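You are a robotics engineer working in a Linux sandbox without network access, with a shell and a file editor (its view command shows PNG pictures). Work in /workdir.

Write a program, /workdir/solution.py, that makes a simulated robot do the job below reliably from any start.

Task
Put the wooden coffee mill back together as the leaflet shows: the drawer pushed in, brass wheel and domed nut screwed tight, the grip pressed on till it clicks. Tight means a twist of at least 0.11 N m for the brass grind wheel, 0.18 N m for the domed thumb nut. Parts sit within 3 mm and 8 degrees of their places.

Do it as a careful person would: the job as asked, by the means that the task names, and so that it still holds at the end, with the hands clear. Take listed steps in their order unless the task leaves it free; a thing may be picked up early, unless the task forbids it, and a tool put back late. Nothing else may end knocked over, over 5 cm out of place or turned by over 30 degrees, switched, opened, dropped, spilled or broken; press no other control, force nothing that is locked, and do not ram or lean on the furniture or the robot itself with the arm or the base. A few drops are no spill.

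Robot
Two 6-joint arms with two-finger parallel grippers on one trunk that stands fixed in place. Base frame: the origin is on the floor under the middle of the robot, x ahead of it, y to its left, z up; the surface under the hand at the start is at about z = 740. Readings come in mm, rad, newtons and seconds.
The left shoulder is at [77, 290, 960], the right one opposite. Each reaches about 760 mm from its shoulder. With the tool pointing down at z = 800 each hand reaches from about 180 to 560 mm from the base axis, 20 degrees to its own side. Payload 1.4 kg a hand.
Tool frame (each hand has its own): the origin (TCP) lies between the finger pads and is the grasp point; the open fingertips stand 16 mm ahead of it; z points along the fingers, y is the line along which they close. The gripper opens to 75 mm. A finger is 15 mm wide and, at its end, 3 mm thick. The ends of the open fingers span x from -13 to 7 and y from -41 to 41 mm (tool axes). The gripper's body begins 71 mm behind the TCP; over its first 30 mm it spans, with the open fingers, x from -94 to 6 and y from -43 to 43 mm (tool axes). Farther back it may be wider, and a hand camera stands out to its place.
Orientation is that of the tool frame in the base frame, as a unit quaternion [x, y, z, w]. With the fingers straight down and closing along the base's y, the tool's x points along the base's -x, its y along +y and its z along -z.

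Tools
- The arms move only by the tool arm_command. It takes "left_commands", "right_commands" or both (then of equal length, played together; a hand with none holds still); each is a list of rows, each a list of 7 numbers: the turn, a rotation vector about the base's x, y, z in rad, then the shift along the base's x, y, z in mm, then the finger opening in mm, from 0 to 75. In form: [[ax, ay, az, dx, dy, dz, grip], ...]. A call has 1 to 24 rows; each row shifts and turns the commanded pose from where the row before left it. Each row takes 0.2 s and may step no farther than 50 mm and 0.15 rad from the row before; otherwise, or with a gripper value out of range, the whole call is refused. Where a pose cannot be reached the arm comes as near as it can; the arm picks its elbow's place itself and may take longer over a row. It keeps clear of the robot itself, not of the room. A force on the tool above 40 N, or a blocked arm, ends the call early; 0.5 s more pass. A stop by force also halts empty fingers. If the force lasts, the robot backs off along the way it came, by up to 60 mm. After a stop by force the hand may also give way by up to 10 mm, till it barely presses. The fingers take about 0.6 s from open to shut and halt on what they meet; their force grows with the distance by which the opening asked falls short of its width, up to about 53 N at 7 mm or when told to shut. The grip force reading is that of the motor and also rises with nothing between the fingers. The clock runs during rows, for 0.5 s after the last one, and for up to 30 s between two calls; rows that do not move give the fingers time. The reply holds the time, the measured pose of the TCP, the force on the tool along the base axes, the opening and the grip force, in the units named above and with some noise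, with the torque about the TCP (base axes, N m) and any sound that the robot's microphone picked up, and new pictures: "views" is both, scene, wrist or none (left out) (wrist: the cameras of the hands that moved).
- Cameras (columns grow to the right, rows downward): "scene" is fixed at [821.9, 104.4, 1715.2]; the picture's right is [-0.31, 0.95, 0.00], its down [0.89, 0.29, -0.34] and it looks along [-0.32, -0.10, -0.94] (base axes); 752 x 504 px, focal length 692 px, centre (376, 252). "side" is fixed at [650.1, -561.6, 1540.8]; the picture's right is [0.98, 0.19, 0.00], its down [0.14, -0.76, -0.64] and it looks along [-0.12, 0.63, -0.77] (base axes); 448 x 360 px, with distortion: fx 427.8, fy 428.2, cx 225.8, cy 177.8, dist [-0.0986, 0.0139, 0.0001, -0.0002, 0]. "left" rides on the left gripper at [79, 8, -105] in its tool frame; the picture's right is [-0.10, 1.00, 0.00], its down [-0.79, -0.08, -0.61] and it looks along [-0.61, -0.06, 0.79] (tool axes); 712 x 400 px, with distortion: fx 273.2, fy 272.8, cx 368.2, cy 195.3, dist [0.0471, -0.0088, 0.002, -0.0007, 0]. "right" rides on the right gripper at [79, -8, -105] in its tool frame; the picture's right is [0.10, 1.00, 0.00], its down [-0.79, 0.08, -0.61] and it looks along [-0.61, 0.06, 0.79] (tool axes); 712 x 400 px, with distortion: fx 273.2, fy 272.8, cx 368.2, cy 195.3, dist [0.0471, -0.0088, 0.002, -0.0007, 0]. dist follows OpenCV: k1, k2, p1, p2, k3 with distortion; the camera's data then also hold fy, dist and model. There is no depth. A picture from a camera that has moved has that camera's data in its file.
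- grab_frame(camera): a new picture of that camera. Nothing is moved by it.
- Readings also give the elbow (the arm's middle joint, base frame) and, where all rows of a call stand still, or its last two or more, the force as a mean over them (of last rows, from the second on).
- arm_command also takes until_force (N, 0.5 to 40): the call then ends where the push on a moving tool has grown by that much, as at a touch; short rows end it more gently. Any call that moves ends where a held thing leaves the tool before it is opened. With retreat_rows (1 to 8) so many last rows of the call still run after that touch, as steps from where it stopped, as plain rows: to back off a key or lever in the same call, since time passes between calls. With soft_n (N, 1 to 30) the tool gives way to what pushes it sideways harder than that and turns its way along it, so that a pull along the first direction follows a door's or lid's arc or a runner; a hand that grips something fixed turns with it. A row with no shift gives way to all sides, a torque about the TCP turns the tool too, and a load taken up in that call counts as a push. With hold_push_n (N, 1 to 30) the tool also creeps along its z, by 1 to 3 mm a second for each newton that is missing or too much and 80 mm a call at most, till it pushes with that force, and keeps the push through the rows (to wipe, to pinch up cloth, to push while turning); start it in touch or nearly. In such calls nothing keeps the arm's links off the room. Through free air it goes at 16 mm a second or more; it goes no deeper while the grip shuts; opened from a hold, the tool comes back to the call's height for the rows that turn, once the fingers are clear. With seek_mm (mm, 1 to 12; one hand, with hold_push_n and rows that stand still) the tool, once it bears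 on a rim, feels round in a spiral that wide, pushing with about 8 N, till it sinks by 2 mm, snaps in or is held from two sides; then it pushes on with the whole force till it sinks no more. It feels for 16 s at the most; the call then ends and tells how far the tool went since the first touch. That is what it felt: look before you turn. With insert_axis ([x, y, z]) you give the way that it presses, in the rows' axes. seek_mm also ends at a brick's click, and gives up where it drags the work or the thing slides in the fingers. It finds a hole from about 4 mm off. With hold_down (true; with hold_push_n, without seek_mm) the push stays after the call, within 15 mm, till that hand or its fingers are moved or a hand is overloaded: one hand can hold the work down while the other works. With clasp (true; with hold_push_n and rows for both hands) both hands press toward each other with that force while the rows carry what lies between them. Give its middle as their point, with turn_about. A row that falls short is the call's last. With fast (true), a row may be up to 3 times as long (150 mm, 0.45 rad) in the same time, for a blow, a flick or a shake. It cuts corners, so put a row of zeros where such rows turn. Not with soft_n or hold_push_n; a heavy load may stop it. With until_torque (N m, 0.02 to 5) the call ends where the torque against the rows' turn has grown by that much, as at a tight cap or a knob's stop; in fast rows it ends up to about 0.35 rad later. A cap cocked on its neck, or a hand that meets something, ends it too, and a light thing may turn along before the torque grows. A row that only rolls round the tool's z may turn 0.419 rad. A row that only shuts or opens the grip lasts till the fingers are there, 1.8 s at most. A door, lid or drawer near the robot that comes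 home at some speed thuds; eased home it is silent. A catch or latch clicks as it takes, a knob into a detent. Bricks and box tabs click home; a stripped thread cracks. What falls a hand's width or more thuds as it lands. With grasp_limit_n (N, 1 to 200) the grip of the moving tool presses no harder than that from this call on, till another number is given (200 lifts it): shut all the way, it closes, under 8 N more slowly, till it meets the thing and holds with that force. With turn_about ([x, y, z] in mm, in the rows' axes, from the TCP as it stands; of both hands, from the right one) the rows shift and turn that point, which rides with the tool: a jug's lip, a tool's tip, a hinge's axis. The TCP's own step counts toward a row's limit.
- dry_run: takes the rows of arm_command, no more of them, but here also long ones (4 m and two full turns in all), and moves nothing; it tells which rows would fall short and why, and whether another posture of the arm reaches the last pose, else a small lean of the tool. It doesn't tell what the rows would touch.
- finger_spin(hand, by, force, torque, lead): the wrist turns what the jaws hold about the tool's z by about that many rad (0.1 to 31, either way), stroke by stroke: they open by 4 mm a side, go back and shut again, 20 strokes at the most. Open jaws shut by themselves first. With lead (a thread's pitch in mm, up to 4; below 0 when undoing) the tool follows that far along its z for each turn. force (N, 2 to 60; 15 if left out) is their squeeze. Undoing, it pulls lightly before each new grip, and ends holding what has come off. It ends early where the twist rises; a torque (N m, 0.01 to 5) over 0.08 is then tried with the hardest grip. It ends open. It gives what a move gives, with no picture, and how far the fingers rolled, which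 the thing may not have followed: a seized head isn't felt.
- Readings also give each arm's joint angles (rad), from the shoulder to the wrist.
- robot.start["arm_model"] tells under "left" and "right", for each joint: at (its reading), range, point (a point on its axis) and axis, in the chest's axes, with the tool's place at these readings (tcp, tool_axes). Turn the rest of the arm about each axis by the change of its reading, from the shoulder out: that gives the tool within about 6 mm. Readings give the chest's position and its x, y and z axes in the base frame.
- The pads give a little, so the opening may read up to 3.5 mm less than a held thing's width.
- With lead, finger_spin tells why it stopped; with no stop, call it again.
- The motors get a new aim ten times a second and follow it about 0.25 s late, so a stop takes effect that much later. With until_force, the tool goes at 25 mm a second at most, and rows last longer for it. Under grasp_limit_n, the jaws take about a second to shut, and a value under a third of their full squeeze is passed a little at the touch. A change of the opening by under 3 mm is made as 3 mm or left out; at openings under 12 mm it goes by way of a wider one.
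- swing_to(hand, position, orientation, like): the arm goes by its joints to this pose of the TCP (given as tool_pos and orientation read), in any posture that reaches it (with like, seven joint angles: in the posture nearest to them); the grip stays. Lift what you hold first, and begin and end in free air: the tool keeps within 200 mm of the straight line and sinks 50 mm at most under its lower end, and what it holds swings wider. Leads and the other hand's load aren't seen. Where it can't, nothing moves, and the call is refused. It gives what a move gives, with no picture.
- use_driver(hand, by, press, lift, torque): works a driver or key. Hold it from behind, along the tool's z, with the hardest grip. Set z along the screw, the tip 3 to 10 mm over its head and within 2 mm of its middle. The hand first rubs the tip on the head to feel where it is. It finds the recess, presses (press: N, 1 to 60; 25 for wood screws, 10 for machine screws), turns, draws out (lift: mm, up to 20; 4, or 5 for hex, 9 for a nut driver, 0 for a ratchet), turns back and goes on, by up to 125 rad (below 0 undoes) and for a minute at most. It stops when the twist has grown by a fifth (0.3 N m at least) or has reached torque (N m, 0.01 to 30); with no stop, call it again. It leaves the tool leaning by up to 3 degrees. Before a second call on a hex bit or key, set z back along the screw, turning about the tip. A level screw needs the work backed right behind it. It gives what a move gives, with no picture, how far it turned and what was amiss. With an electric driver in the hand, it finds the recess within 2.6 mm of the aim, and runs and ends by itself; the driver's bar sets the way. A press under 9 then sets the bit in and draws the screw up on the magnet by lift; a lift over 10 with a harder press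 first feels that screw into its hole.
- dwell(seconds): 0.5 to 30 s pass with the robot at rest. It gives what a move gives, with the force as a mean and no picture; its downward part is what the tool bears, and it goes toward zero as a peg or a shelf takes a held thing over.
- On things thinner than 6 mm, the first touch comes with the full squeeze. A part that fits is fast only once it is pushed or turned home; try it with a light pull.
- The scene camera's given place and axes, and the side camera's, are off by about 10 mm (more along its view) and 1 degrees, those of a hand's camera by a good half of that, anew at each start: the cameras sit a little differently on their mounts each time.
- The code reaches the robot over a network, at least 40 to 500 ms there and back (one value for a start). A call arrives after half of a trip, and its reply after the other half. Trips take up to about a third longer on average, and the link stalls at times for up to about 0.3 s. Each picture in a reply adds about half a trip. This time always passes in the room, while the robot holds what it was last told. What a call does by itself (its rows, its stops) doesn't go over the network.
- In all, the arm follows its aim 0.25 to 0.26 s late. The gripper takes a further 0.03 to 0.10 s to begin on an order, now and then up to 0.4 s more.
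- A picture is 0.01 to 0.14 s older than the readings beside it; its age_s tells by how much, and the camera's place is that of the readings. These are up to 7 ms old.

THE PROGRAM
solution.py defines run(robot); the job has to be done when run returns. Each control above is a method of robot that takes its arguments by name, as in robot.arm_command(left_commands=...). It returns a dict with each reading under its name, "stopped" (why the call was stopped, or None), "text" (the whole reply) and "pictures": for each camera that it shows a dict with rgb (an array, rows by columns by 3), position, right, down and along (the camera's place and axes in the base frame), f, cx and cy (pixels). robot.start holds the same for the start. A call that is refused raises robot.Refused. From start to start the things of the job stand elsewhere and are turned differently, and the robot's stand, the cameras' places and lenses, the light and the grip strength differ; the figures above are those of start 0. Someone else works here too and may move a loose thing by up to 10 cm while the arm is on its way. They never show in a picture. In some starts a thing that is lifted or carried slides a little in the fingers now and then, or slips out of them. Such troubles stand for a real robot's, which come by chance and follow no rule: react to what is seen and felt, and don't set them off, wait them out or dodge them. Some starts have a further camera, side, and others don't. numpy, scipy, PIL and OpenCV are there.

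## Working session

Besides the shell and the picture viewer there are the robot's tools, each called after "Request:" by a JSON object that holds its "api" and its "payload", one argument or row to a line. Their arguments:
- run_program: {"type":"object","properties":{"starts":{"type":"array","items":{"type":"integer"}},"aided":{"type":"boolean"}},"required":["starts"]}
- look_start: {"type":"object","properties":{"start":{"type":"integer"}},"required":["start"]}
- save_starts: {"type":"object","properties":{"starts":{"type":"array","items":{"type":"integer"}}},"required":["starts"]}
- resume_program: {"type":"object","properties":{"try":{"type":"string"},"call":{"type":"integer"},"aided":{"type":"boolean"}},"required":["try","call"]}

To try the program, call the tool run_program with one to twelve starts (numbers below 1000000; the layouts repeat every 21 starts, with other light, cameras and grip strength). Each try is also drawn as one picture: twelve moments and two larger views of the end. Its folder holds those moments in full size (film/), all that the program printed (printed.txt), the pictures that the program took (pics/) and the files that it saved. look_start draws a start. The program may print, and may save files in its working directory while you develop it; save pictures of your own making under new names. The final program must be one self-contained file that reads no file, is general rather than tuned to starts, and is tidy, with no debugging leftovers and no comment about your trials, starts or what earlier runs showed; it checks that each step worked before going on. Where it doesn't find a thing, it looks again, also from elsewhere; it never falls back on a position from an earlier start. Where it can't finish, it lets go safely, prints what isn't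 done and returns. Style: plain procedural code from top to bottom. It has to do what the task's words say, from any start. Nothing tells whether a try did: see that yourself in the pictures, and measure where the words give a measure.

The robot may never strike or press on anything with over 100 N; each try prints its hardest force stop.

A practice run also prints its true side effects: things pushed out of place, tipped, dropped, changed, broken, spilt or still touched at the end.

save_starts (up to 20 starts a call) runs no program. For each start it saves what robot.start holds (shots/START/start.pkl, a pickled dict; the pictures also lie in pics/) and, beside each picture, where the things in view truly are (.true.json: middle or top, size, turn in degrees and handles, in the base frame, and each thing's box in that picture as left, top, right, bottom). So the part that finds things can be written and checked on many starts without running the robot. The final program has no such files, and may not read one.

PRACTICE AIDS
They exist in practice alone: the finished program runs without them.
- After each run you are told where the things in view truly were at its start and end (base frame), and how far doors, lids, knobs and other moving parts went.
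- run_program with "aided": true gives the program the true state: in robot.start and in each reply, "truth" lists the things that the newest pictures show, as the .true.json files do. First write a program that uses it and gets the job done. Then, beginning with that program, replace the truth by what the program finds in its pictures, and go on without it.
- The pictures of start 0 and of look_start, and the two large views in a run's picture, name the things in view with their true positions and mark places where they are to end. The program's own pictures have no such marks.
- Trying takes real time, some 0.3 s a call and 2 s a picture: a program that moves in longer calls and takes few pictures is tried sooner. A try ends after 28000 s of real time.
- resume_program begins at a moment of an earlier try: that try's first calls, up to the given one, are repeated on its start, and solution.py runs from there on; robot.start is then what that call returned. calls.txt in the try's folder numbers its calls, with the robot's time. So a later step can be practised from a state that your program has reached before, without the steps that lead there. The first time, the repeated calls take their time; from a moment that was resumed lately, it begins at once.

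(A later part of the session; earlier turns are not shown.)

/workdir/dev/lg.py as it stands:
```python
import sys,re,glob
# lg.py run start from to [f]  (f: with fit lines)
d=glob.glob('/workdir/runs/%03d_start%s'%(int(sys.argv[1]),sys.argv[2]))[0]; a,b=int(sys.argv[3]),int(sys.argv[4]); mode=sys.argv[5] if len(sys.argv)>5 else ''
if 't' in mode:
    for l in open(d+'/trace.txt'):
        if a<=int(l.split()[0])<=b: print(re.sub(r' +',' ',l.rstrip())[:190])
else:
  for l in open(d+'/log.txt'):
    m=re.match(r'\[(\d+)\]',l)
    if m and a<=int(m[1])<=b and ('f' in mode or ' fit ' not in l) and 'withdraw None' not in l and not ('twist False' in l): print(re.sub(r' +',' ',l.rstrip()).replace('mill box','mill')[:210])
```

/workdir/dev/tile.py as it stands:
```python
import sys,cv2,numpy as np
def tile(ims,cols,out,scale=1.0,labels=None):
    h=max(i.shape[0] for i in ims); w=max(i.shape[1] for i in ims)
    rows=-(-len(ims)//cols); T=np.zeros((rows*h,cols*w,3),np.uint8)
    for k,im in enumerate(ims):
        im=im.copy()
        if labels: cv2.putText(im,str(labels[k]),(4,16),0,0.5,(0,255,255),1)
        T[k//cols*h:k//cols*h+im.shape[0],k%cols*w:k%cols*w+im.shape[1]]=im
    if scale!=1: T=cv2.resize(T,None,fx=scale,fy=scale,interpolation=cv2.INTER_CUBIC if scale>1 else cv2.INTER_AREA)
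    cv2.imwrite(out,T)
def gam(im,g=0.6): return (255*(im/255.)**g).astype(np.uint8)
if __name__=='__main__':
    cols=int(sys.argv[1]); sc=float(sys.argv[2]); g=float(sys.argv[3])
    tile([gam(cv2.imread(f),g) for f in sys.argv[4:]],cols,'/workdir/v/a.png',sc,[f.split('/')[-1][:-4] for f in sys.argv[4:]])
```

Request:
{"api": "run_program", "payload": {
  "starts": [2,7,4,11,14,16,17,18,19],
  "aided": true
}}

```text
start 2: the program ran to its end; ended at 1758 s after 639 calls; force stops 0; side effects: none; picture: runs/049_start2/film.png
truly, at the start (base frame, mm): table mill box middle [452.0, -7.0, 835.0], turned 80.0 degrees; cone burr middle [516.0, -125.0, 753.0], turned 66.0 degrees; ring burr middle [414.0, -128.0, 750.0], turned 80.0 degrees; white sleeve middle [632.0, -144.0, 751.0], turned 119.0 degrees; green hopper middle [426.0, -232.0, 764.0], turned 107.0 degrees; red lock ring middle [406.0, 151.0, 744.0], turned 77.0 degrees; black crank middle [574.0, 118.0, 751.0], turned 98.0 degrees; grounds tray middle [717.0, -169.0, 759.0], turned 12.0 degrees; brass grind wheel middle [474.0, 122.0, 746.0], turned 94.0 degrees; domed thumb nut middle [661.0, -20.0, 751.0], turned 79.0 degrees; wooden crank grip middle [496.0, 192.0, 759.0], turned 55.0 degrees; leaflet middle [261.0, -620.0, 873.0], turned 90.0 degrees; leaflet middle [261.0, -10.0, 873.0], turned 90.0 degrees; blue clock rim middle [490.0, -415.0, 749.0], turned 90.0 degrees; tide clock case middle [515.0, -620.0, 760.0], turned 90.0 degrees
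truly, at the end (base frame, mm): table mill box middle [450.0, -6.0, 835.0], turned 75.0 degrees; cone burr middle [451.0, -6.0, 838.0], turned 87.0 degrees; ring burr middle [450.0, -6.0, 835.0], turned 60.0 degrees; white sleeve middle [450.0, -6.0, 862.0], turned 143.0 degrees; green hopper middle [451.0, -6.0, 855.0], turned 78.0 degrees; red lock ring middle [450.0, -7.0, 897.0], turned 46.0 degrees; black crank middle [458.0, 31.0, 912.0], turned 77.0 degrees; grounds tray middle [470.0, -12.0, 773.0], turned 75.0 degrees; brass grind wheel middle [450.0, -6.0, 887.0], turned 110.0 degrees; domed thumb nut middle [450.0, -6.0, 928.0], turned 100.0 degrees; wooden crank grip middle [466.0, 70.0, 927.0], turned 42.0 degrees; blue clock rim middle [490.0, -415.0, 749.0], turned 90.0 degrees; leaflet middle [261.0, -620.0, 873.0], turned 90.0 degrees; red clock hand middle [634.0, -393.0, 746.0], turned 160.0 degrees; tide clock case middle [515.0, -620.0, 760.0], turned 90.0 degrees; clock cell middle [644.0, -485.0, 755.0], turned 90.0 degrees
   [434] STOP stopped in row 7 (left hand): the held thing left the tool; the commanded pose is now the measured one
Trying again, as the crank slipped out of the fingers.
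DONE 639

start 7: the program ran to its end; ended at 1675 s after 676 calls; force stops 0; side effects: none; picture: runs/049_start7/film.png
truly, at the start (base frame, mm): table mill box middle [471.0, -4.0, 835.0], turned 103.0 degrees; cone burr middle [550.0, -126.0, 753.0], turned 72.0 degrees; ring burr middle [470.0, -129.0, 750.0], turned 121.0 degrees; white sleeve middle [584.0, -198.0, 751.0], turned 61.0 degrees; green hopper middle [434.0, -252.0, 764.0], turned 94.0 degrees; red lock ring middle [405.0, 160.0, 744.0], turned 79.0 degrees; black crank middle [510.0, 205.0, 751.0], turned 122.0 degrees; grounds tray middle [688.0, -62.0, 759.0], turned 10.0 degrees; brass grind wheel middle [410.0, 109.0, 746.0], turned 76.0 degrees; domed thumb nut middle [622.0, 51.0, 751.0], turned 111.0 degrees; wooden crank grip middle [517.0, 122.0, 759.0], turned 70.0 degrees; leaflet middle [261.0, -620.0, 873.0], turned 90.0 degrees; leaflet middle [269.0, 3.0, 873.0], turned 91.0 degrees; blue clock rim middle [490.0, -415.0, 749.0], turned 90.0 degrees; tide clock case middle [515.0, -620.0, 760.0], turned 90.0 degrees; clock cell middle [644.0, -485.0, 755.0], turned 90.0 degrees
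truly, at the end (base frame, mm): table mill box middle [471.0, -4.0, 835.0], turned 101.0 degrees; cone burr middle [471.0, -4.0, 838.0], turned 105.0 degrees; ring burr middle [471.0, -4.0, 835.0], turned 114.0 degrees; white sleeve middle [471.0, -3.0, 862.0], turned 105.0 degrees; green hopper middle [472.0, -3.0, 855.0], turned 102.0 degrees; red lock ring middle [471.0, -5.0, 897.0], turned 78.0 degrees; black crank middle [463.0, 33.0, 912.0], turned 102.0 degrees; grounds tray middle [492.0, 0.0, 773.0], turned 101.0 degrees; brass grind wheel middle [471.0, -4.0, 887.0], turned 132.0 degrees; domed thumb nut middle [471.0, -4.0, 928.0], turned 121.0 degrees; wooden crank grip middle [454.0, 72.0, 927.0], turned 77.0 degrees; blue clock rim middle [490.0, -415.0, 749.0], turned 90.0 degrees; leaflet middle [261.0, -620.0, 873.0], turned 90.0 degrees; red clock hand middle [634.0, -393.0, 746.0], turned 160.0 degrees; tide clock case middle [515.0, -620.0, 760.0], turned 90.0 degrees; clock cell middle [644.0, -485.0, 755.0], turned 90.0 degrees
Trying again, as the cone burr slipped out of the fingers.
The cone burr is not seen on the table.
Trying again, as the grip does not click.
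DONE 676

start 4: the program ran to its end; ended at 1927 s after 676 calls; force stops 0; side effects: none; picture: runs/049_start4/film.png
truly, at the start (base frame, mm): table mill box middle [464.0, 9.0, 835.0], turned 95.0 degrees; cone burr middle [641.0, 3.0, 753.0], turned 61.0 degrees; ring burr middle [456.0, -99.0, 750.0], turned 87.0 degrees; white sleeve middle [534.0, -237.0, 751.0], turned 67.0 degrees; green hopper middle [452.0, -217.0, 764.0], turned 91.0 degrees; red lock ring middle [482.0, 209.0, 744.0], turned 79.0 degrees; black crank middle [538.0, 175.0, 751.0], turned 91.0 degrees; grounds tray middle [707.0, -144.0, 759.0], turned 22.0 degrees; brass grind wheel middle [452.0, 121.0, 746.0], turned 123.0 degrees; domed thumb nut middle [607.0, 90.0, 751.0], turned 126.0 degrees; wooden crank grip middle [724.0, 163.0, 759.0], turned 91.0 degrees; leaflet middle [267.0, -3.0, 873.0], turned 90.0 degrees; deck board middle [380.0, 730.0, 747.0], turned 180.0 degrees; blue clock rim middle [490.0, -415.0, 749.0], turned 90.0 degrees; deck board middle [380.0, 820.0, 747.0], turned 180.0 degrees
truly, at the end (base frame, mm): table mill box middle [464.0, 5.0, 835.0], turned 94.0 degrees; cone burr middle [463.0, 5.0, 838.0], turned 88.0 degrees; ring burr middle [464.0, 5.0, 835.0], turned 83.0 degrees; white sleeve middle [464.0, 6.0, 862.0], turned 118.0 degrees; green hopper middle [464.0, 6.0, 855.0], turned 97.0 degrees; red lock ring middle [464.0, 4.0, 897.0], turned 54.0 degrees; black crank middle [459.0, 43.0, 912.0], turned 97.0 degrees; grounds tray middle [485.0, 6.0, 773.0], turned 94.0 degrees; brass grind wheel middle [464.0, 5.0, 887.0], turned 164.0 degrees; domed thumb nut middle [464.0, 5.0, 928.0], turned 116.0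 degrees; wooden crank grip middle [454.0, 82.0, 928.0], turned 70.0 degrees; blue clock rim middle [490.0, -415.0, 749.0], turned 90.0 degrees; leaflet middle [261.0, -620.0, 873.0], turned 90.0 degrees; red clock hand middle [633.0, -393.0, 746.0], turned 160.0 degrees; tide clock case middle [515.0, -620.0, 760.0], turned 90.0 degrees; clock cell middle [644.0, -485.0, 755.0], turned 90.0 degrees
Trying again, as the ring burr is not where it was.
DONE 676

start 11: the program ran to its end; ended at 2088 s after 760 calls; force stops 0; side effects: none; picture: runs/049_start11/film.png
truly, at the start (base frame, mm): table mill box middle [465.0, -23.0, 835.0], turned 92.0 degrees; cone burr middle [505.0, -138.0, 753.0], turned 68.0 degrees; ring burr middle [427.0, -175.0, 750.0], turned 81.0 degrees; white sleeve middle [517.0, -215.0, 751.0], turned 93.0 degrees; green hopper middle [449.0, -265.0, 764.0], turned 90.0 degrees; red lock ring middle [477.0, 229.0, 744.0], turned 105.0 degrees; black crank middle [570.0, 153.0, 751.0], turned 89.0 degrees; grounds tray middle [638.0, -147.0, 759.0], turned 14.0 degrees; brass grind wheel middle [442.0, 122.0, 746.0], turned 120.0 degrees; domed thumb nut middle [571.0, 30.0, 751.0], turned 83.0 degrees; wooden crank grip middle [722.0, 130.0, 759.0], turned 101.0 degrees; leaflet middle [282.0, -24.0, 873.0], turned 88.0 degrees; deck board middle [380.0, 730.0, 747.0], turned 180.0 degrees; blue clock rim middle [490.0, -415.0, 749.0], turned 90.0 degrees
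truly, at the end (base frame, mm): table mill box middle [481.0, -36.0, 835.0], turned 76.0 degrees; cone burr middle [481.0, -36.0, 838.0], turned 55.0 degrees; ring burr middle [481.0, -36.0, 835.0], turned 27.0 degrees; white sleeve middle [480.0, -36.0, 862.0], turned 140.0 degrees; green hopper middle [481.0, -36.0, 855.0], turned 76.0 degrees; red lock ring middle [480.0, -36.0, 897.0], turned 76.0 degrees; black crank middle [490.0, 1.0, 912.0], turned 75.0 degrees; grounds tray middle [500.0, -42.0, 773.0], turned 76.0 degrees; brass grind wheel middle [481.0, -36.0, 887.0], turned 159.0 degrees; domed thumb nut middle [481.0, -36.0, 928.0], turned 132.0 degrees; wooden crank grip middle [500.0, 40.0, 927.0], turned 85.0 degrees; blue clock rim middle [490.0, -415.0, 749.0], turned 90.0 degrees; leaflet middle [261.0, -620.0, 873.0], turned 90.0 degrees; red clock hand middle [633.0, -393.0, 746.0], turned 160.0 degrees; tide clock case middle [515.0, -620.0, 760.0], turned 90.0 degrees; clock cell middle [644.0, -485.0, 755.0], turned 90.0 degrees
Trying again, as the sleeve is not where it was.
   [314] STOP stopped in row 7 (right hand): the held thing left the tool; the commanded pose is now the measured one
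Trying again, as the hopper slipped out of the fingers.
   [347] STOP stopped in row 8 (right hand): the held thing left the tool; the commanded pose is now the measured one
Trying again, as the hopper slipped out of the fingers.
   [417] STOP stopped in row 7 (left hand): the held thing left the tool; the commanded pose is now the measured one
Trying again, as the brass wheel slipped out of the fingers.
DONE 760

start 14: the program ran to its end; ended at 1517 s after 633 calls; force stops 0; side effects: none; picture: runs/049_start14/film.png
truly, at the start (base frame, mm): table mill box middle [446.0, -6.0, 835.0], turned 83.0 degrees; cone burr middle [639.0, -37.0, 753.0], turned 118.0 degrees; ring burr middle [451.0, -120.0, 750.0], turned 76.0 degrees; white sleeve middle [533.0, -230.0, 751.0], turned 100.0 degrees; green hopper middle [430.0, -224.0, 764.0], turned 71.0 degrees; red lock ring middle [415.0, 237.0, 744.0], turned 113.0 degrees; black crank middle [508.0, 143.0, 751.0], turned 122.0 degrees; grounds tray middle [616.0, -181.0, 759.0], turned -12.0 degrees; brass grind wheel middle [434.0, 129.0, 746.0], turned 116.0 degrees; domed thumb nut middle [562.0, 1.0, 751.0], turned 104.0 degrees; wooden crank grip middle [750.0, 128.0, 759.0], turned 120.0 degrees; leaflet middle [261.0, -620.0, 873.0], turned 90.0 degrees; leaflet middle [261.0, -10.0, 873.0], turned 90.0 degrees; blue clock rim middle [490.0, -415.0, 749.0], turned 90.0 degrees; tide clock case middle [515.0, -620.0, 760.0], turned 90.0 degrees
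truly, at the end (base frame, mm): table mill box middle [444.0, -7.0, 835.0], turned 79.0 degrees; cone burr middle [444.0, -7.0, 838.0], turned 138.0 degrees; ring burr middle [444.0, -7.0, 835.0], turned 59.0 degrees; white sleeve middle [444.0, -7.0, 862.0], turned 112.0 degrees; green hopper middle [444.0, -6.0, 855.0], turned 79.0 degrees; red lock ring middle [444.0, -8.0, 897.0], turned 74.0 degrees; black crank middle [451.0, 30.0, 912.0], turned 79.0 degrees; grounds tray middle [464.0, -11.0, 773.0], turned 80.0 degrees; brass grind wheel middle [444.0, -7.0, 887.0], turned 151.0 degrees; domed thumb nut middle [444.0, -7.0, 928.0], turned 151.0 degrees; wooden crank grip middle [459.0, 69.0, 927.0], turned 104.0 degrees; blue clock rim middle [490.0, -415.0, 749.0], turned 90.0 degrees; leaflet middle [261.0, -620.0, 873.0], turned 90.0 degrees; red clock hand middle [634.0, -393.0, 746.0], turned 160.0 degrees; tide clock case middle [515.0, -620.0, 760.0], turned 90.0 degrees; clock cell middle [644.0, -485.0, 755.0], turned 90.0 degrees
DONE 633

start 16: the program ran to its end; ended at 2135 s after 817 calls; force stops 0; side effects: none; picture: runs/049_start16/film.png
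truly, at the start (base frame, mm): table mill box middle [464.0, 1.0, 835.0], turned 79.0 degrees; cone burr middle [519.0, -112.0, 753.0], turned 83.0 degrees; ring burr middle [442.0, -120.0, 750.0], turned 75.0 degrees; white sleeve middle [571.0, -117.0, 751.0], turned 87.0 degrees; green hopper middle [464.0, -222.0, 764.0], turned 92.0 degrees; red lock ring middle [430.0, 227.0, 744.0], turned 110.0 degrees; black crank middle [542.0, 176.0, 751.0], turned 94.0 degrees; grounds tray middle [718.0, -129.0, 759.0], turned -5.0 degrees; brass grind wheel middle [444.0, 144.0, 746.0], turned 87.0 degrees; domed thumb nut middle [605.0, 92.0, 751.0], turned 76.0 degrees; wooden crank grip middle [533.0, 281.0, 759.0], turned 125.0 degrees; leaflet middle [261.0, -620.0, 873.0], turned 90.0 degrees; leaflet middle [266.0, 1.0, 873.0], turned 89.0 degrees; blue clock rim middle [490.0, -415.0, 749.0], turned 90.0 degrees; tide clock case middle [515.0, -620.0, 760.0], turned 90.0 degrees; clock cell middle [644.0, -485.0, 755.0], turned 90.0 degrees
truly, at the end (base frame, mm): table mill box middle [463.0, 0.0, 835.0], turned 78.0 degrees; cone burr middle [463.0, 0.0, 838.0], turned 96.0 degrees; ring burr middle [463.0, 0.0, 835.0], turned 68.0 degrees; white sleeve middle [463.0, 0.0, 862.0], turned -36.0 degrees; green hopper middle [462.0, 0.0, 855.0], turned 79.0 degrees; red lock ring middle [463.0, 0.0, 897.0], turned 75.0 degrees; black crank middle [469.0, 38.0, 912.0], turned 81.0 degrees; grounds tray middle [484.0, -4.0, 773.0], turned 77.0 degrees; brass grind wheel middle [463.0, 0.0, 887.0], turned 119.0 degrees; domed thumb nut middle [463.0, 0.0, 928.0], turned 63.0 degrees; wooden crank grip middle [475.0, 77.0, 927.0], turned 96.0 degrees;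 blue clock rim middle [490.0, -415.0, 749.0], turned 90.0 degrees; leaflet middle [261.0, -620.0, 873.0], turned 90.0 degrees; red clock hand middle [633.0, -393.0, 746.0], turned 160.0 degrees; tide clock case middle [515.0, -620.0, 760.0], turned 90.0 degrees; clock cell middle [644.0, -485.0, 755.0], turned 90.0 degrees
   [210] STOP stopped in row 8 (right hand): the held thing left the tool; the commanded pose is now the measured one
Trying again, as the sleeve slipped out of the fingers.
   [277] STOP stopped in row 8 (right hand): the held thing left the tool; the commanded pose is now the measured one
Trying again, as the sleeve slipped out of the fingers.
   [369] STOP stopped in row 4 (right hand): the held thing left the tool; the commanded pose is now the measured one
Trying again, as the hopper slipped out of the fingers.
DONE 817

start 17: the program ran to its end; ended at 1605 s after 616 calls; force stops 0; side effects: none; picture: runs/049_start17/film.png
truly, at the start (base frame, mm): table mill box middle [445.0, -1.0, 835.0], turned 85.0 degrees; cone burr middle [510.0, -146.0, 753.0], turned 91.0 degrees; ring burr middle [428.0, -135.0, 750.0], turned 108.0 degrees; white sleeve middle [589.0, -147.0, 751.0], turned 84.0 degrees; green hopper middle [461.0, -255.0, 764.0], turned 116.0 degrees; red lock ring middle [468.0, 218.0, 744.0], turned 57.0 degrees; black crank middle [545.0, 155.0, 751.0], turned 104.0 degrees; grounds tray middle [688.0, -205.0, 759.0], turned 32.0 degrees; brass grind wheel middle [444.0, 113.0, 746.0], turned 104.0 degrees; domed thumb nut middle [636.0, 82.0, 751.0], turned 122.0 degrees; wooden crank grip middle [497.0, 271.0, 759.0], turned 86.0 degrees; leaflet middle [261.0, -620.0, 873.0], turned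 90.0 degrees; blue clock rim middle [490.0, -415.0, 749.0], turned 90.0 degrees; deck board middle [380.0, 730.0, 747.0], turned -180.0 degrees; tide clock case middle [515.0, -620.0, 760.0], turned 90.0 degrees; deck board middle [380.0, 820.0, 747.0], turned -180.0 degrees
truly, at the end (base frame, mm): table mill box middle [442.0, -1.0, 835.0], turned 74.0 degrees; cone burr middle [442.0, -1.0, 838.0], turned 105.0 degrees; ring burr middle [443.0, -1.0, 835.0], turned 103.0 degrees; white sleeve middle [442.0, -1.0, 862.0], turned 105.0 degrees; green hopper middle [442.0, -1.0, 855.0], turned -105.0 degrees; red lock ring middle [442.0, -2.0, 897.0], turned 32.0 degrees; black crank middle [449.0, 36.0, 912.0], turned 79.0 degrees; grounds tray middle [461.0, -7.0, 773.0], turned 74.0 degrees; brass grind wheel middle [442.0, -1.0, 887.0], turned 150.0 degrees; domed thumb nut middle [442.0, -1.0, 928.0], turned 136.0 degrees; wooden crank grip middle [457.0, 75.0, 927.0], turned 62.0 degrees; blue clock rim middle [490.0, -415.0, 749.0], turned 90.0 degrees; leaflet middle [261.0, -620.0, 873.0], turned 90.0 degrees; tide clock case middle [515.0, -620.0, 760.0], turned 90.0 degrees; red clock hand middle [634.0, -393.0, 746.0], turned 160.0 degrees; clock cell middle [644.0, -485.0, 755.0], turned 90.0 degrees
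   [136] STOP stopped in row 6 (right hand): the held thing left the tool; the commanded pose is now the measured one
Trying again, as the cone burr slipped out of the fingers.
DONE 616

start 18: the program ran to its end; ended at 1681 s after 581 calls; force stops 0; side effects: none; picture: runs/049_start18/film.png
truly, at the start (base frame, mm): table mill box middle [455.0, 8.0, 835.0], turned 84.0 degrees; cone burr middle [606.0, -44.0, 753.0], turned 65.0 degrees; ring burr middle [450.0, -113.0, 750.0], turned 92.0 degrees; white sleeve middle [534.0, -182.0, 751.0], turned 77.0 degrees; green hopper middle [441.0, -228.0, 764.0], turned 79.0 degrees; red lock ring middle [407.0, 204.0, 744.0], turned 111.0 degrees; black crank middle [511.0, 188.0, 751.0], turned 72.0 degrees; grounds tray middle [711.0, -83.0, 759.0], turned 10.0 degrees; brass grind wheel middle [431.0, 126.0, 746.0], turned 59.0 degrees; domed thumb nut middle [705.0, 9.0, 751.0], turned 127.0 degrees; wooden crank grip middle [631.0, 97.0, 759.0], turned 76.0 degrees; leaflet middle [261.0, -620.0, 873.0], turned 90.0 degrees; blue clock rim middle [490.0, -415.0, 749.0], turned 90.0 degrees; tide clock case middle [515.0, -620.0, 760.0], turned 90.0 degrees; deck board middle [380.0, 730.0, 747.0], turned 180.0 degrees; clock cell middle [644.0, -485.0, 755.0], turned 90.0 degrees
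truly, at the end (base frame, mm): table mill box middle [455.0, 12.0, 835.0], turned 84.0 degrees; cone burr middle [455.0, 11.0, 838.0], turned 60.0 degrees; ring burr middle [455.0, 12.0, 835.0], turned 75.0 degrees; white sleeve middle [455.0, 12.0, 862.0], turned 112.0 degrees; green hopper middle [455.0, 12.0, 855.0], turned 84.0 degrees; red lock ring middle [455.0, 11.0, 897.0], turned 102.0 degrees; black crank middle [456.0, 50.0, 910.0], turned 88.0 degrees; grounds tray middle [475.0, 9.0, 773.0], turned 84.0 degrees; brass grind wheel middle [455.0, 12.0, 887.0], turned 98.0 degrees; domed thumb nut middle [705.0, 9.0, 751.0], turned 127.0 degrees; wooden crank grip middle [641.0, 112.0, 759.0], turned 66.0 degrees; blue clock rim middle [490.0, -415.0, 749.0], turned 90.0 degrees; leaflet middle [261.0, -620.0, 873.0], turned 90.0 degrees; red clock hand middle [633.0, -393.0, 746.0], turned 160.0 degrees; tide clock case middle [515.0, -620.0, 760.0], turned 90.0 degrees; clock cell middle [644.0, -485.0, 755.0], turned 90.0 degrees
   [158] STOP stopped in row 7 (right hand): the held thing left the tool; the commanded pose is now the measured one
Trying again, as the cone burr slipped out of the fingers.
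Trying again, as the crank is not seen on the mill.
Trying again, as no hand can take the domed nut as it lies.
Trying again, as no hand can take the domed nut as it lies.
Trying again, as no hand can take the domed nut as it lies.
Trying again, as no hand can take the domed nut as it lies.
Trying again, as no hand can take the domed nut as it lies.
FAILED in domed_nut 581 t
    stand_up(name)
    ~~~~~~~~^^^^^^
  File "solution.py", line 1540, in stand_up
    clear_round(name)
    ~~~~~~~~~~~^^^^^^
  File "solution.py", line 1524, in clear_round
    raise Trouble(f"no hand can take the {name} as it lies")
<run_path>.Trouble: no hand can take the domed nut as it lies

start 19: the program ran to its end; ended at 1662 s after 666 calls; force stops 0; side effects: none; picture: runs/049_start19/film.png
truly, at the start (base frame, mm): table mill box middle [462.0, 5.0, 835.0], turned 97.0 degrees; cone burr middle [571.0, -46.0, 753.0], turned 65.0 degrees; ring burr middle [457.0, -118.0, 750.0], turned 116.0 degrees; white sleeve middle [540.0, -137.0, 751.0], turned 93.0 degrees; green hopper middle [435.0, -239.0, 764.0], turned 55.0 degrees; red lock ring middle [462.0, 193.0, 744.0], turned 74.0 degrees; black crank middle [528.0, 184.0, 751.0], turned 97.0 degrees; grounds tray middle [631.0, -182.0, 759.0], turned -27.0 degrees; brass grind wheel middle [436.0, 123.0, 746.0], turned 94.0 degrees; domed thumb nut middle [623.0, 84.0, 751.0], turned 114.0 degrees; wooden crank grip middle [546.0, 285.0, 759.0], turned 55.0 degrees; leaflet middle [261.0, -620.0, 873.0], turned 90.0 degrees; blue clock rim middle [490.0, -415.0, 749.0], turned 90.0 degrees; deck board middle [380.0, 730.0, 747.0], turned 180.0 degrees; tide clock case middle [515.0, -620.0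, 760.0], turned 90.0 degrees; deck board middle [380.0, 820.0, 747.0], turned 180.0 degrees
truly, at the end (base frame, mm): table mill box middle [459.0, 4.0, 835.0], turned 96.0 degrees; cone burr middle [460.0, 4.0, 838.0], turned 38.0 degrees; ring burr middle [460.0, 4.0, 835.0], turned 101.0 degrees; white sleeve middle [460.0, 4.0, 862.0], turned 119.0 degrees; green hopper middle [460.0, 4.0, 855.0], turned 97.0 degrees; red lock ring middle [460.0, 4.0, 897.0], turned 60.0 degrees; black crank middle [452.0, 41.0, 912.0], turned 100.0 degrees; grounds tray middle [480.0, 6.0, 773.0], turned 96.0 degrees; brass grind wheel middle [459.0, 4.0, 887.0], turned 118.0 degrees; domed thumb nut middle [459.0, 4.0, 928.0], turned 100.0 degrees; wooden crank grip middle [445.0, 81.0, 928.0], turned 26.0 degrees; blue clock rim middle [490.0, -415.0, 749.0], turned 90.0 degrees; leaflet middle [261.0, -620.0, 873.0], turned 90.0 degrees; red clock hand middle [633.0, -393.0, 746.0], turned 160.0 degrees; tide clock case middle [515.0, -620.0, 760.0], turned 90.0 degrees; clock cell middle [644.0, -485.0, 755.0], turned 90.0 degrees
DONE 666
```

```bash
cd /workdir/dev; ls ../runs | tail -10; python3 lg.py 49 18 0 700 | grep -v "overlook\|shut at\|hold \|took\|withdraw" | cut -c1-190 | head -80
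```

```text
048_start3
049_start11
049_start14
049_start16
049_start17
049_start18
049_start19
049_start2
049_start4
049_start7
[76] cands hopper 1 | 0.29 0.66 [ 449. -230.] 0
[76] cands drawer 1 | 0.39 0.67 [718. -86.] 0 | 0.25 0.59 [714. -59.] 0
[76] cands ring burr 1 | 0.51 0.85 [ 458. -115.] 0
[76] cands crank 1 | 0.57 0.89 [519. 186.] 0
[76] cands brass wheel 1 | 0.48 0.86 [438. 124.] 0
[76] cands lock ring 1 | 0.54 0.90 [414. 203.] 0
[76] cands grip 1 | 0.33 0.83 [638. 94.] 0
[76] cands cone burr 1 | 0.52 0.91 [615. -46.] 0
[76] cands domed nut 1 | 0.25 0.64 [712. 6.] 0 | 0.20 0.49 [ 546. -179.] 0 | 0.15 0.39 [ 315. -267.] 0
[76] cands sleeve 1 | 0.43 0.79 [ 541. -184.] 0
[77] survey errors [1.7 1.1 0.8 1.2 2.1 1.7 2.1 1.6 2.1 1.4]
[78] CK cal call 78 t 193.7 cpu 42
[79] shift [ 45. -45.] -24
[96] shifted [-1.5 1.5] -0.5 TRUE mill [ 0. -0. 0.] yaw 0.0 tilt 0 | mill [498. -36.] 59.0 0
[96] take drawer right hd 11 p 55 [ 723.2 -108.3 740. ] lean 0 cpu 56
[109] drawer [ 2.8 -143.3 29. ] yaw 0.3 lean 0.9 TRUE drawer [ 3.5 -144. 28. ] yaw 0.0 tilt 1 | mill [498. -36.] 59.0 0
[119] drawer [ -1.5 -94. 15.8] yaw -1.2 lean 0.6 TRUE drawer [ 0. -93.6 14. ] yaw 0.0 tilt 1 | mill [498. -36.] 59.0 0
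[129] drawer out -1.1 right TRUE drawer [ -0.7 -43.8 14. ] yaw 0.0 tilt 0 | mill [498. -36.] 59.0 0
[130] home [ 0. -43.4 14. ] yaw 0.0 lean 0.0 TRUE drawer [ -0.7 -43.8 14. ] yaw 0.0 tilt 0 | mill [498. -36.] 59.0 0
[131] shift [-43.2 43.8] 25
[146] shifted [0.6 3.2] 0.0 TRUE mill [-0. 0. 0.] yaw 0.0 tilt 0 | mill [455. 11.] 84.0 0
[148] drawer out 0.4 scene TRUE drawer [ 0.2 -44.7 14. ] yaw 0.0 tilt 0 | mill [455. 11.] 84.0 0
[149] CK drawer call 149 t 387.3 cpu 71
[150] take cone burr right hd 30 p 46 [614.9 -46. 740. ] lean 0 cpu 72
[158] PRINT [158] STOP stopped in row 7 (right hand): the held thing left the tool; the commanded pose is now the measured one
[158] STOP stopped in row 7 (right hand): the held thing left the tool; the commanded pose is now the measured one
[158] PRINT Trying again, as the cone burr slipped out of the fingers.
[178] cands cone burr 1 | 0.42 0.76 [609. -48.] 0 | 0.24 0.55 [609. -45.] 106 | 0.21 0.51 [ 311. -261.] 180 | 0.20 0.37 [605. -55.] 180
[178] cands cone burr 8 | 0.42 0.74 [609. -48.] 0 | 0.38 0.73 [609. -48.] 0 | 0.38 0.73 [609. -48.] 0 | 0.36 0.72 [609. -48.] 0
[183] cands cone burr 2 | 0.46 0.89 [609. -46.] 0 | 0.29 0.89 [609. -46.] 0 | 0.19 0.43 [603. -46.] 106
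[184] examined cone burr True [609. -46. 753.3] 0 TRUE [601.0, -46.0, 753.0] tilt 0 yaw 54.0
[184] take cone burr right hd 35 p 46 [609. -46. 740.3] lean 0 cpu 137
[192] unsettled [ 0.2 -0.4 -1.1]
[194] ease 128
[214] feel 2.5 [ 0.7 -2.1 89. ] yaw -80.0 lean 1.0
[215] feel 4 [ 1.2 -1.8 89. ] yaw -80.1 lean 0.7
[217] feel 5.5 [ 0.8 -2. 89. ] yaw -80.0 lean 1.0
[218] lower False [ 0.8 -2. 89. ] yaw -80.0 lean 1.0 TRUE cone burr [ 1.1 -0.9 85. ] yaw -24.0 tilt 1 | mill [455. 11.] 84.0 0
[223] lower True [-0.2 -0. 85.7] yaw -79.9 lean 0.4 TRUE cone burr [ 0.1 -1. 85. ] yaw -24.0 tilt 1 | mill [455. 11.] 84.0 0
[228] seated cone burr 0.7 [-0.7 -0.5 85.7] yaw -79.9 lean 0.8 TRUE cone burr [ 0.1 -1. 85. ] yaw -24.0 tilt 0 | mill [455. 11.] 84.0 0
[229] CK cone_burr call 229 t 599.2 cpu 139
[232] take ring burr right hd 55 p 43 [ 456.8 -115.7 740. ] lean 0 cpu 140
[239] ease 114
[259] lower True [ 0.8 -1.3 86.8] yaw -100.1 lean 0.5 TRUE ring burr [ 1.1 -0.9 85. ] yaw -9.0 tilt 0 | mill [455. 11.] 84.0 0
[264] seated ring burr -1.5 [-1.4 0. 83.5] yaw -100.1 lean 2.3 TRUE ring burr [ 1.1 -0.9 85. ] yaw -9.0 tilt 0 | mill [455. 11.] 84.0 0
[265] CK ring_burr call 265 t 673.5 cpu 141
[268] take sleeve right hd 0 p 40 [ 541.5 -184.4 740. ] lean 0 cpu 142
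[276] ease 127
[284] unsettled [-0.3 1.3 1.9]
[295] lower True [ 0.5 -1.1 112.4] yaw -45.1 lean 0.5 TRUE sleeve [ 1. 0.1 111. ] yaw 28.0 tilt 2 | mill [455. 11.] 84.0 0
[300] seated sleeve 0.2 [ 0.7 -0.1 111.2] yaw -45.2 lean 0.2 TRUE sleeve [ 1. 0.1 111. ] yaw 28.0 tilt 0 | mill [455. 11.] 84.0 0
[301] CK sleeve call 301 t 744.9 cpu 143
[304] take hopper right hd 63 p 40 [ 447.7 -231.5 740. ] lean 0 cpu 144
[310] ease 123
[329] feel 2.5 [ 1.5 0.2 100.6] yaw 179.8 lean 0.2
[332] lower True [ 2. -0.1 92.4] yaw 179.8 lean 0.7 TRUE hopper [ 1. 0.1 91. ] yaw 1.0 tilt 1 | mill [455. 11.] 84.0 0
[337] seated hopper 1.3 [ 1.4 0.7 92.3] yaw -179.5 lean 0.4 TRUE hopper [ 1. 0.1 91. ] yaw 1.0 tilt 0 | mill [455. 11.] 84.0 0
[338] CK hopper call 338 t 825.6 cpu 146
[341] take brass wheel left hd -40 p 40 [437.3 124.5 740. ] lean 0 cpu 147
[347] ease 127
[362] lower True [ 1.3 1.2 151.4] yaw -45.2 lean 0.2 TRUE brass wheel [ 0. 0. 150.] yaw 15.0 tilt 0 | mill [455. 12.] 84.0 0
[369] seated brass wheel 9.5 [ 1.1 0.6 150.5] yaw -110.2 lean 1.6 TRUE brass wheel [ 0. 0. 149.] yaw -50.0 tilt 0 | mill [455. 12.] 84.0 0
[369] strokes left [ 34. 13.5 -91.5]
[372] seated brass wheel 9.5 [ 1. 0.6 150.5] yaw -110.2 lean 1.5 TRUE brass wheel [ 0. 0. 149.] yaw -50.0 tilt 0 | mill [455. 12.] 84.0 0
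[420] twist True TRUE brass wheel [ 0. 0. 141.] yaw 15.0 tilt 0 | mill [455. 12.] 84.0 0
[425] twist True TRUE brass wheel [ 0. 0. 141.] yaw 14.0 tilt 0 | mill [455. 12.] 84.0 0
[430] seated brass wheel 2.2 [ 0.8 2.7 143.2] yaw -0.2 lean 1.4 TRUE brass wheel [ 0. 0. 141.] yaw 14.0 tilt 0 | mill [455. 12.] 84.0 0
[431] CK brass_wheel call 431 t 1172.7 cpu 151
[433] take lock ring left hd -15 p 40 [414.1 202.8 740. ] lean 0 cpu 152
[441] ease 114
[451] feel 2.5 [ -1. -3.7 189. ] yaw -90.2 lean 1.6
[452] feel 4 [ -0.1 -4.1 189. ] yaw -90.0 lean 1.5
[454] feel 5.5 [ -0.5 -7. 189.2] yaw -90.0 lean 1.7
[455] lower False [ -0.5 -7. 189.2] yaw -90.0 lean 1.7 TRUE lock ring [ 0.8 2.1 190. ] yaw 19.0 tilt 1 | mill [455. 12.] 84.0 0
[463] feel 2.5 [ 2.6 -3.2 183.6] yaw -90.0 lean 0.7
[468] lower True [ 1. -2.2 155.1] yaw -90.0 lean 0.4 TRUE lock ring [ -0.1 1. 154. ] yaw 19.0 tilt 0 | mill [455. 12.] 84.0 0
[473] seated lock ring 0.9 [ 2.1 -0.1 154.3] yaw -90.0 lean 0.8 TRUE lock ring [ 0. 0. 153.] yaw 19.0 tilt 0 | mill [455. 12.] 84.0 0
[474] CK lock_ring call 474 t 1264.5 cpu 155
[477] take crank left hd -43 p 40 [507. 152.3 740. ] lean 0 cpu 156
[483] ease 128
```

View /workdir/runs/049_start18/film.png

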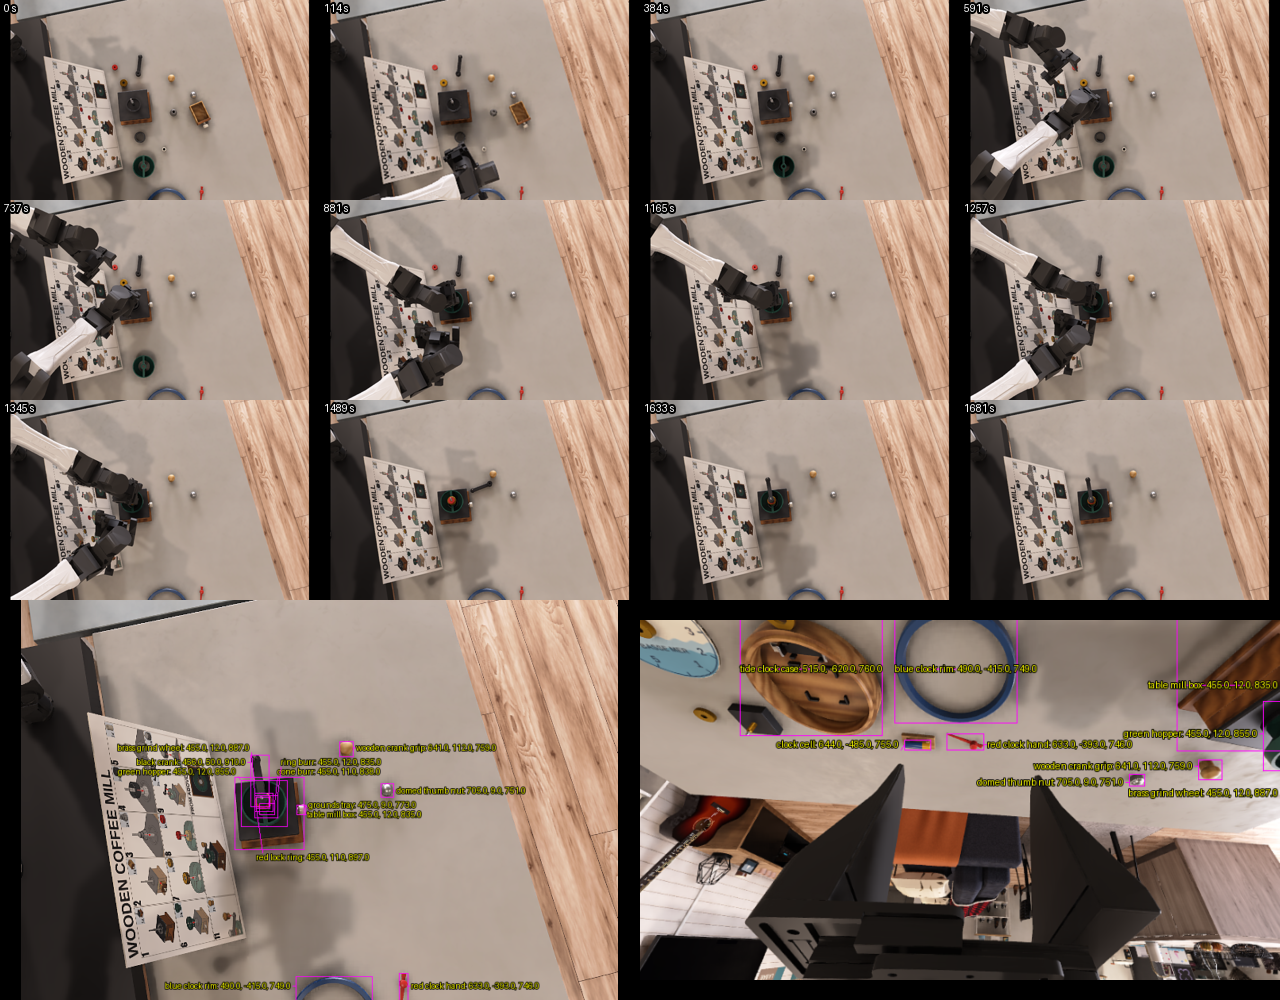

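```bash
cd /workdir/dev; python3 lg.py 49 18 477 700 f | grep -v "overlook\|withdraw\|fit [189] " | cut -c1-190 | head -60; python3 lg.py 49 18 484 512 t
```

```text
[477] take crank left hd -43 p 40 [507. 152.3 740. ] lean 0 cpu 156
[481] shut at [10.9 0.1 21.9]
[483] took crank gap 19.7
[483] ease 128
[489] fit 2 mill 0.58/1083 d[-1.2 0.4 -1.8] 1.0
[489] fit 2 mill 0.65/1001 d[-0.5 0.1 -0.5] 0.8 crank 0.51/362 d[ 1.2 -0.2 -0.4] 1.6 spindle 0.95/66 d[-0.5 0.8 0.2] 0.0
[489] hold [ 4.2 3.5 207.4] yaw 5.6 lean 0.5 tip [-0.1 0.7]
[494] feel 2.5 [ -1.1 -5.6 187.8] yaw 4.7 lean 1.4
[496] feel 2.5 [ -1. -5.9 175.8] yaw 4.5 lean 1.3
[498] feel 2.5 [ -1.3 -5.7 165. ] yaw 4.3 lean 1.4
[500] feel 2.5 [ 0.2 -6.4 164.2] yaw 4.3 lean 1.7
[501] feel 4 [ 0. -6.2 164.5] yaw 4.2 lean 1.6
[503] feel 5.5 [ -0.5 -5.8 164.4] yaw 4.4 lean 1.8
[504] lower True [ -0.5 -5.8 164.4] yaw 4.4 lean 1.8 TRUE crank [ -5.7 -12. 158. ] yaw 2.0 tilt 2 | mill [455. 12.] 84.0 0
[508] fit 2 mill 0.49/1417 d[0.7 1.3 0.1] 0.1
[508] fit 2 mill 0.64/927 d[-0. 0.3 -0.1] 0.1 crank 0.25/288 d[-0.4 -0.1 0.1] 1.2
[508] PRINT Trying again, as the crank is not seen on the mill.
[530] cands crank 1 | 0.56 0.84 [590. 72.] 0 | 0.31 0.52 [589. 70.] 176 | 0.28 0.55 [588. 76.] 90 | 0.21 0.45 [588. 71.] 90
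[530] cands crank 8 | 0.47 0.83 [590. 72.] 0 | 0.45 0.83 [590. 72.] 0 | 0.45 0.83 [590. 72.] 0 | 0.42 0.83 [590. 72.] 0
[536] fit 2 crank 0.84/146 d[ 0.8 -1.5 -0.2] 0.2
[536] fit 2 crank 0.76/149 d[ 0.6 0.3 -0.2] 2.5
[536] fit 2 crank 0.37/146 d[-0.2 0.8 0. ] 2.3
[536] fit 2 crank 0.47/137 d[ 1. -0.4 -0. ] 0.7
[536] fit 2 crank 0.38/143 d[ 1.5 -0.5 -0. ] 1.1
[536] fit 2 crank 0.18/45 d[ 5. -2.2 0. ] 1.7
[536] fit 2 crank 0.08/52 d[ 3.5 -2.6 0. ] 1.8
[536] fit 2 crank 0.22/58 d[ 1.3 -1.8 0. ] 1.5
[536] fit 2 crank 0.13/46 d[6.4 1.6 0. ] 2.9
[536] fit 2 crank 0.02/59 d[-5.7 4.7 -0. ] 1.7
[536] fit 2 crank 0.21/48 d[-1.3 0.2 0. ] 1.3
[536] fit 2 crank 0.48/143 d[ 0.4 -1.4 0. ] 0.9
[536] fit 2 crank 0.19/68 d[ 3.7 -0.2 0. ] 5.1
[536] cands crank 2 | 0.40 0.71 [589. 70.] 0 | 0.19 0.44 [585. 79.] 176 | 0.18 0.35 [588. 71.] 90
[537] examined crank True [589.1 70.3 751.1] 0 TRUE [582.0, 73.0, 751.0] tilt 0 yaw -172.0
[537] cands grip 1 | 0.33 0.85 [650. 110.] 0
[537] cands grip 8 | 0.45 0.86 [649. 110.] 0 | 0.41 0.86 [649. 110.] 0 | 0.40 0.87 [650. 110.] 0 | 0.37 0.86 [649. 110.] 0
[542] fit 2 grip 0.99/109 d[ 0.4 -0.1 -0.1] 0.0
[542] fit 2 grip 0.98/110 d[ 0.9 -1.1 -0.1] 0.0
[542] fit 2 grip 0.98/110 d[ 0.9 -1.1 -0.1] 0.0
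[542] fit 2 grip 0.24/104 d[ 0.9 -0.9 0.2] 1.2
[542] fit 2 grip 0.74/31 d[ 0.8 3.3 -0. ] 1.8
[542] fit 2 grip 0.37/188 d[0. 0.8 0.1] 3.0
[542] fit 2 grip 0.32/194 d[ 0.5 -0.5 0.1] 0.0
[542] fit 2 grip 0.69/13 d[-1. -6.3 0. ] 0.8
[542] fit 2 grip 0.37/183 d[ 1.5 -0.9 0.1] 1.9
[542] fit 2 grip 0.68/31 d[ 0.4 -0.3 -0. ] 0.0
[542] fit 2 grip 0.34/191 d[ 0.7 -0.5 -0. ] 0.0
[542] fit 2 grip 0.23/165 d[-0.4 -0.2 -0. ] 1.1
[542] fit 2 grip 0.28/184 d[-0.6 0.1 0. ] 0.0
[542] cands grip 2 | 0.52 0.90 [648. 110.] 0 | 0.47 0.90 [648. 110.] 0 | 0.19 0.56 [ 636. -415.] 81
[543] examined grip True [648.4 110.4 758.4] 0 TRUE [641.0, 112.0, 759.0] tilt 0 yaw 66.0
[543] take crank left hd -1 p 55 [626.4 75.9 740.1] lean 0 cpu 248
[551] unsettled [ 0.3 -2.3 0.7]
[551] shut at [13.8 2.2 18.4]
[553] took crank gap 20.6
[553] ease 102
[559] fit 2 mill 0.73/869 d[-0. -2.2 -1.2] 0.3
[559] fit 2 mill 0.74/805 d[ 0.4 0.5 -0.2] 0.2 crank 0.73/278 d[-2.7 -0.2 -0.2] 2.1 spindle 0.82/68 d[ 0. -0.2 0.5] 0.0
[559] hold [ 3. 2. 205.5] yaw 2.2 lean 1.0 tip [-0.4 -0.7]
[563] feel 2.5 [ 1.2 0.3 181.5] yaw 4.3 lean 0.5
484 follow travel l 18 t 1291.9 [ 536.6 13.3 1024.1] hd -25 p 54 lag [ 0.3 2.2 -9.4] 1.5 F [ 0.3 0.2 -1.7] gap 19.4 51.0
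485 follow travel l 9 t 1294.5 [460.4 11.9 979.6] hd -27 p 40 lag [ 0. 1. -4.6] 0.8 F [-2.1 1.6 -1.4] gap 19.4 50.9
486 follow glide l 7 t 1296.8 [460.8 10.7 967.8] hd -27 p 40 lag [-0.8 1.3 0.8] 0.6 F [ 0. -0.2 -0.6] gap 19.4 50.7
487 follow travel r 17 t 1301.2 [410.8 -85.6 958.9] hd 63 p 47 lag [ 1.4 -0.9 -1.5] 0.6 F [-0.2 0.1 0.9] gap 74.5 0.1
490 settle g l 4 t 1304.6 [462.1 6.9 956.1] hd -28 p 40 lag [-2.1 0.6 -0. ] 0.3 F [-0.3 -0.4 -0.4] gap 19.4 51.2
491 settle g l 2 t 1305.8 [463.5 7.6 955.5] hd -28 p 40 lag [-2.1 0.4 -0.9] 0.5 F [-0.6 0.4 -0.1] gap 19.4 50.8
492 follow glide l 4 t 1307.5 [464.4 6.6 953.2] hd -28 p 41 lag [-0.2 -0.1 -0.1] 0.5 F [ 1.4 -1.6 0.2] gap 19.4 50.5
493 follow glide l 6 t 1309.5 [467.6 4. 952. ] hd -28 p 42 lag [ 3.1 -2.6 7.8] 1.6 F [ 0.7 -0.8 0.9] gap 19.4 51.5
494 follow feel_in l 17 t 1313.7 [468.7 5. 948.1] hd -28 p 42 lag [ 2.8 -1.8 1.7] 1.0 F [ 0.3 -0.5 -0.8] gap 19.4 51.3
495 follow glide l 7 t 1316.0 [468.3 4.6 940.9] hd -28 p 42 lag [ 3.9 -1.8 6.6] 1.3 F [ 0.7 -1.8 0.3] gap 19.4 51.0
496 follow feel_in l 17 t 1320.2 [469. 5.1 936. ] hd -28 p 42 lag [ 3. -1.8 0.7] 0.9 F [ 0.1 -0.1 -0.3] gap 19.4 51.0
497 follow glide l 7 t 1322.5 [468.7 5. 930.6] hd -28 p 42 lag [ 4.1 -1.7 6. ] 1.0 F [ 1.2 -0.7 0.5] gap 19.4 50.9
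498 follow feel_in l 17 t 1326.7 [468.7 4.8 925.3] hd -28 p 42 lag [ 2.8 -2. 0.4] 0.9 F [-0.5 0.6 -0.9] gap 19.4 51.1
499 follow glide l 5 t 1328.6 [468.7 4.8 924.6] hd -28 p 42 lag [ 5.3 -2.9 4. ] 1.4 F [ 1.4 -0.9 1.2] gap 19.4 51.0
500 follow feel_in l 17 t 1332.8 [469.5 6.4 924.4] hd -28 p 42 lag [ 3.1 -0.9 5.2] 1.3 F [-1.3 0.4 0.7] gap 19.4 51.4
501 follow feel_in l 22 t 1338.0 [469.4 6.1 924.8] hd -28 p 42 lag [ 3.1 -1. 5.7] 1.1 F [-0.3 -0.1 0.9] gap 19.4 51.1
502 follow feel_in l 13 t 1341.5 [468.1 1.4 924.3] hd -28 p 42 lag [ 3. -4. 5.3] 0.9 F [-1.2 2.2 1.8] gap 19.4 51.0
503 follow feel_in l 13 t 1345.0 [468.8 5.8 924.7] hd -28 p 42 lag [ 2.7 -1.3 5.4] 1.3 F [-0.6 0.4 0.6] gap 19.4 51.5
505 let_go rise_from l 2 t 1346.9 [467.4 6.8 922.1] hd -28 p 41 lag [1.3 0. 2.9] 0.4 F [0. 0.8 0. ] gap 31.3 0.1
506 follow glide l 7 t 1349.1 [468.6 8.4 954.6] hd -28 p 41 lag [ 0.1 1.1 -3.5] 0.7 F [-0.2 -0.3 -0.1] gap 31.3 0.0
509 follow travel l 4 t 1353.2 [445.3 23.2 967.6] hd -31 p 40 lag [ 1.1 -1. -0.5] 0.2 F [ 1.7 -1.3 0.6] gap 31.3 0.2
510 follow travel l 16 t 1357.2 [ 389.3 401.2 1022.4] hd -0 p 20 lag [-0.5 0.3 -0.5] 0.6 F [-0.1 0.2 -0.1] gap 31.3 0.1
511 follow travel r 15 t 1361.1 [ 388.9 -397.9 1021.4] hd -0 p 20 lag [-1.3 2.7 1.3] 0.4 F [0.8 0.4 0.5] gap 74.5 0.1
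```

```bash
cd /workdir/dev; python3 lg.py 49 18 436 470 f | cut -c1-200; R=../runs/049_start18; ls $R/ov_*c447* $R/ov_*c489*; python3 tile.py 2 0.62 1 $(ls $R/ov_*c447*|tail -2) $(ls $R/ov_*c489*|tail -2)
```

```text
[439] shut at [ 6.1 -0.5 17.8]
[441] took lock ring gap 22.3
[441] ease 114
[447] fit 2 mill 0.66/1220 d[ 0.9 -1.7 -1.8] 0.4
[447] fit 2 mill 0.63/1132 d[-0.2 -0.1 -0.3] 0.1 lock ring 0.66/86 d[0.5 0.9 0.6] 1.4 spindle 0.94/85 d[-0.4 0.4 0.3] 0.0
[447] hold [ 3.2 -6.8 203.7] yaw -90.4 lean 1.4 tip [-0.2 0.5]
[451] feel 2.5 [ -1. -3.7 189. ] yaw -90.2 lean 1.6
[452] feel 4 [ -0.1 -4.1 189. ] yaw -90.0 lean 1.5
[454] feel 5.5 [ -0.5 -7. 189.2] yaw -90.0 lean 1.7
[455] lower False [ -0.5 -7. 189.2] yaw -90.0 lean 1.7 TRUE lock ring [ 0.8 2.1 190. ] yaw 19.0 tilt 1 | mill [455. 12.] 84.0 0
[458] fit 2 mill 0.67/1264 d[-0.6 -0.7 0.3] 0.2
[458] fit 2 mill 0.65/1176 d[-0.2 0.1 -0. ] 0.1 lock ring 0.88/82 d[-0.7 -0.2 0.4] 1.4 spindle 0.90/89 d[-0.2 -0. 0.1] 0.0
[458] hold [ 1. 0.7 199.4] yaw -89.9 lean 1.4 tip [-0.2 0.3]
[463] feel 2.5 [ 2.6 -3.2 183.6] yaw -90.0 lean 0.7
[468] lower True [ 1. -2.2 155.1] yaw -90.0 lean 0.4 TRUE lock ring [ -0.1 1. 154. ] yaw 19.0 tilt 0 | mill [455. 12.] 84.0 0
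../runs/049_start18/ov_115_c447_box_left.jpg
../runs/049_start18/ov_116_c447_box_right.jpg
../runs/049_start18/ov_117_c447_box_left.jpg
../runs/049_start18/ov_118_c447_box_right.jpg
../runs/049_start18/ov_129_c489_box_left.jpg
../runs/049_start18/ov_130_c489_box_right.jpg
../runs/049_start18/ov_131_c489_box_left.jpg
../runs/049_start18/ov_132_c489_box_right.jpg
```

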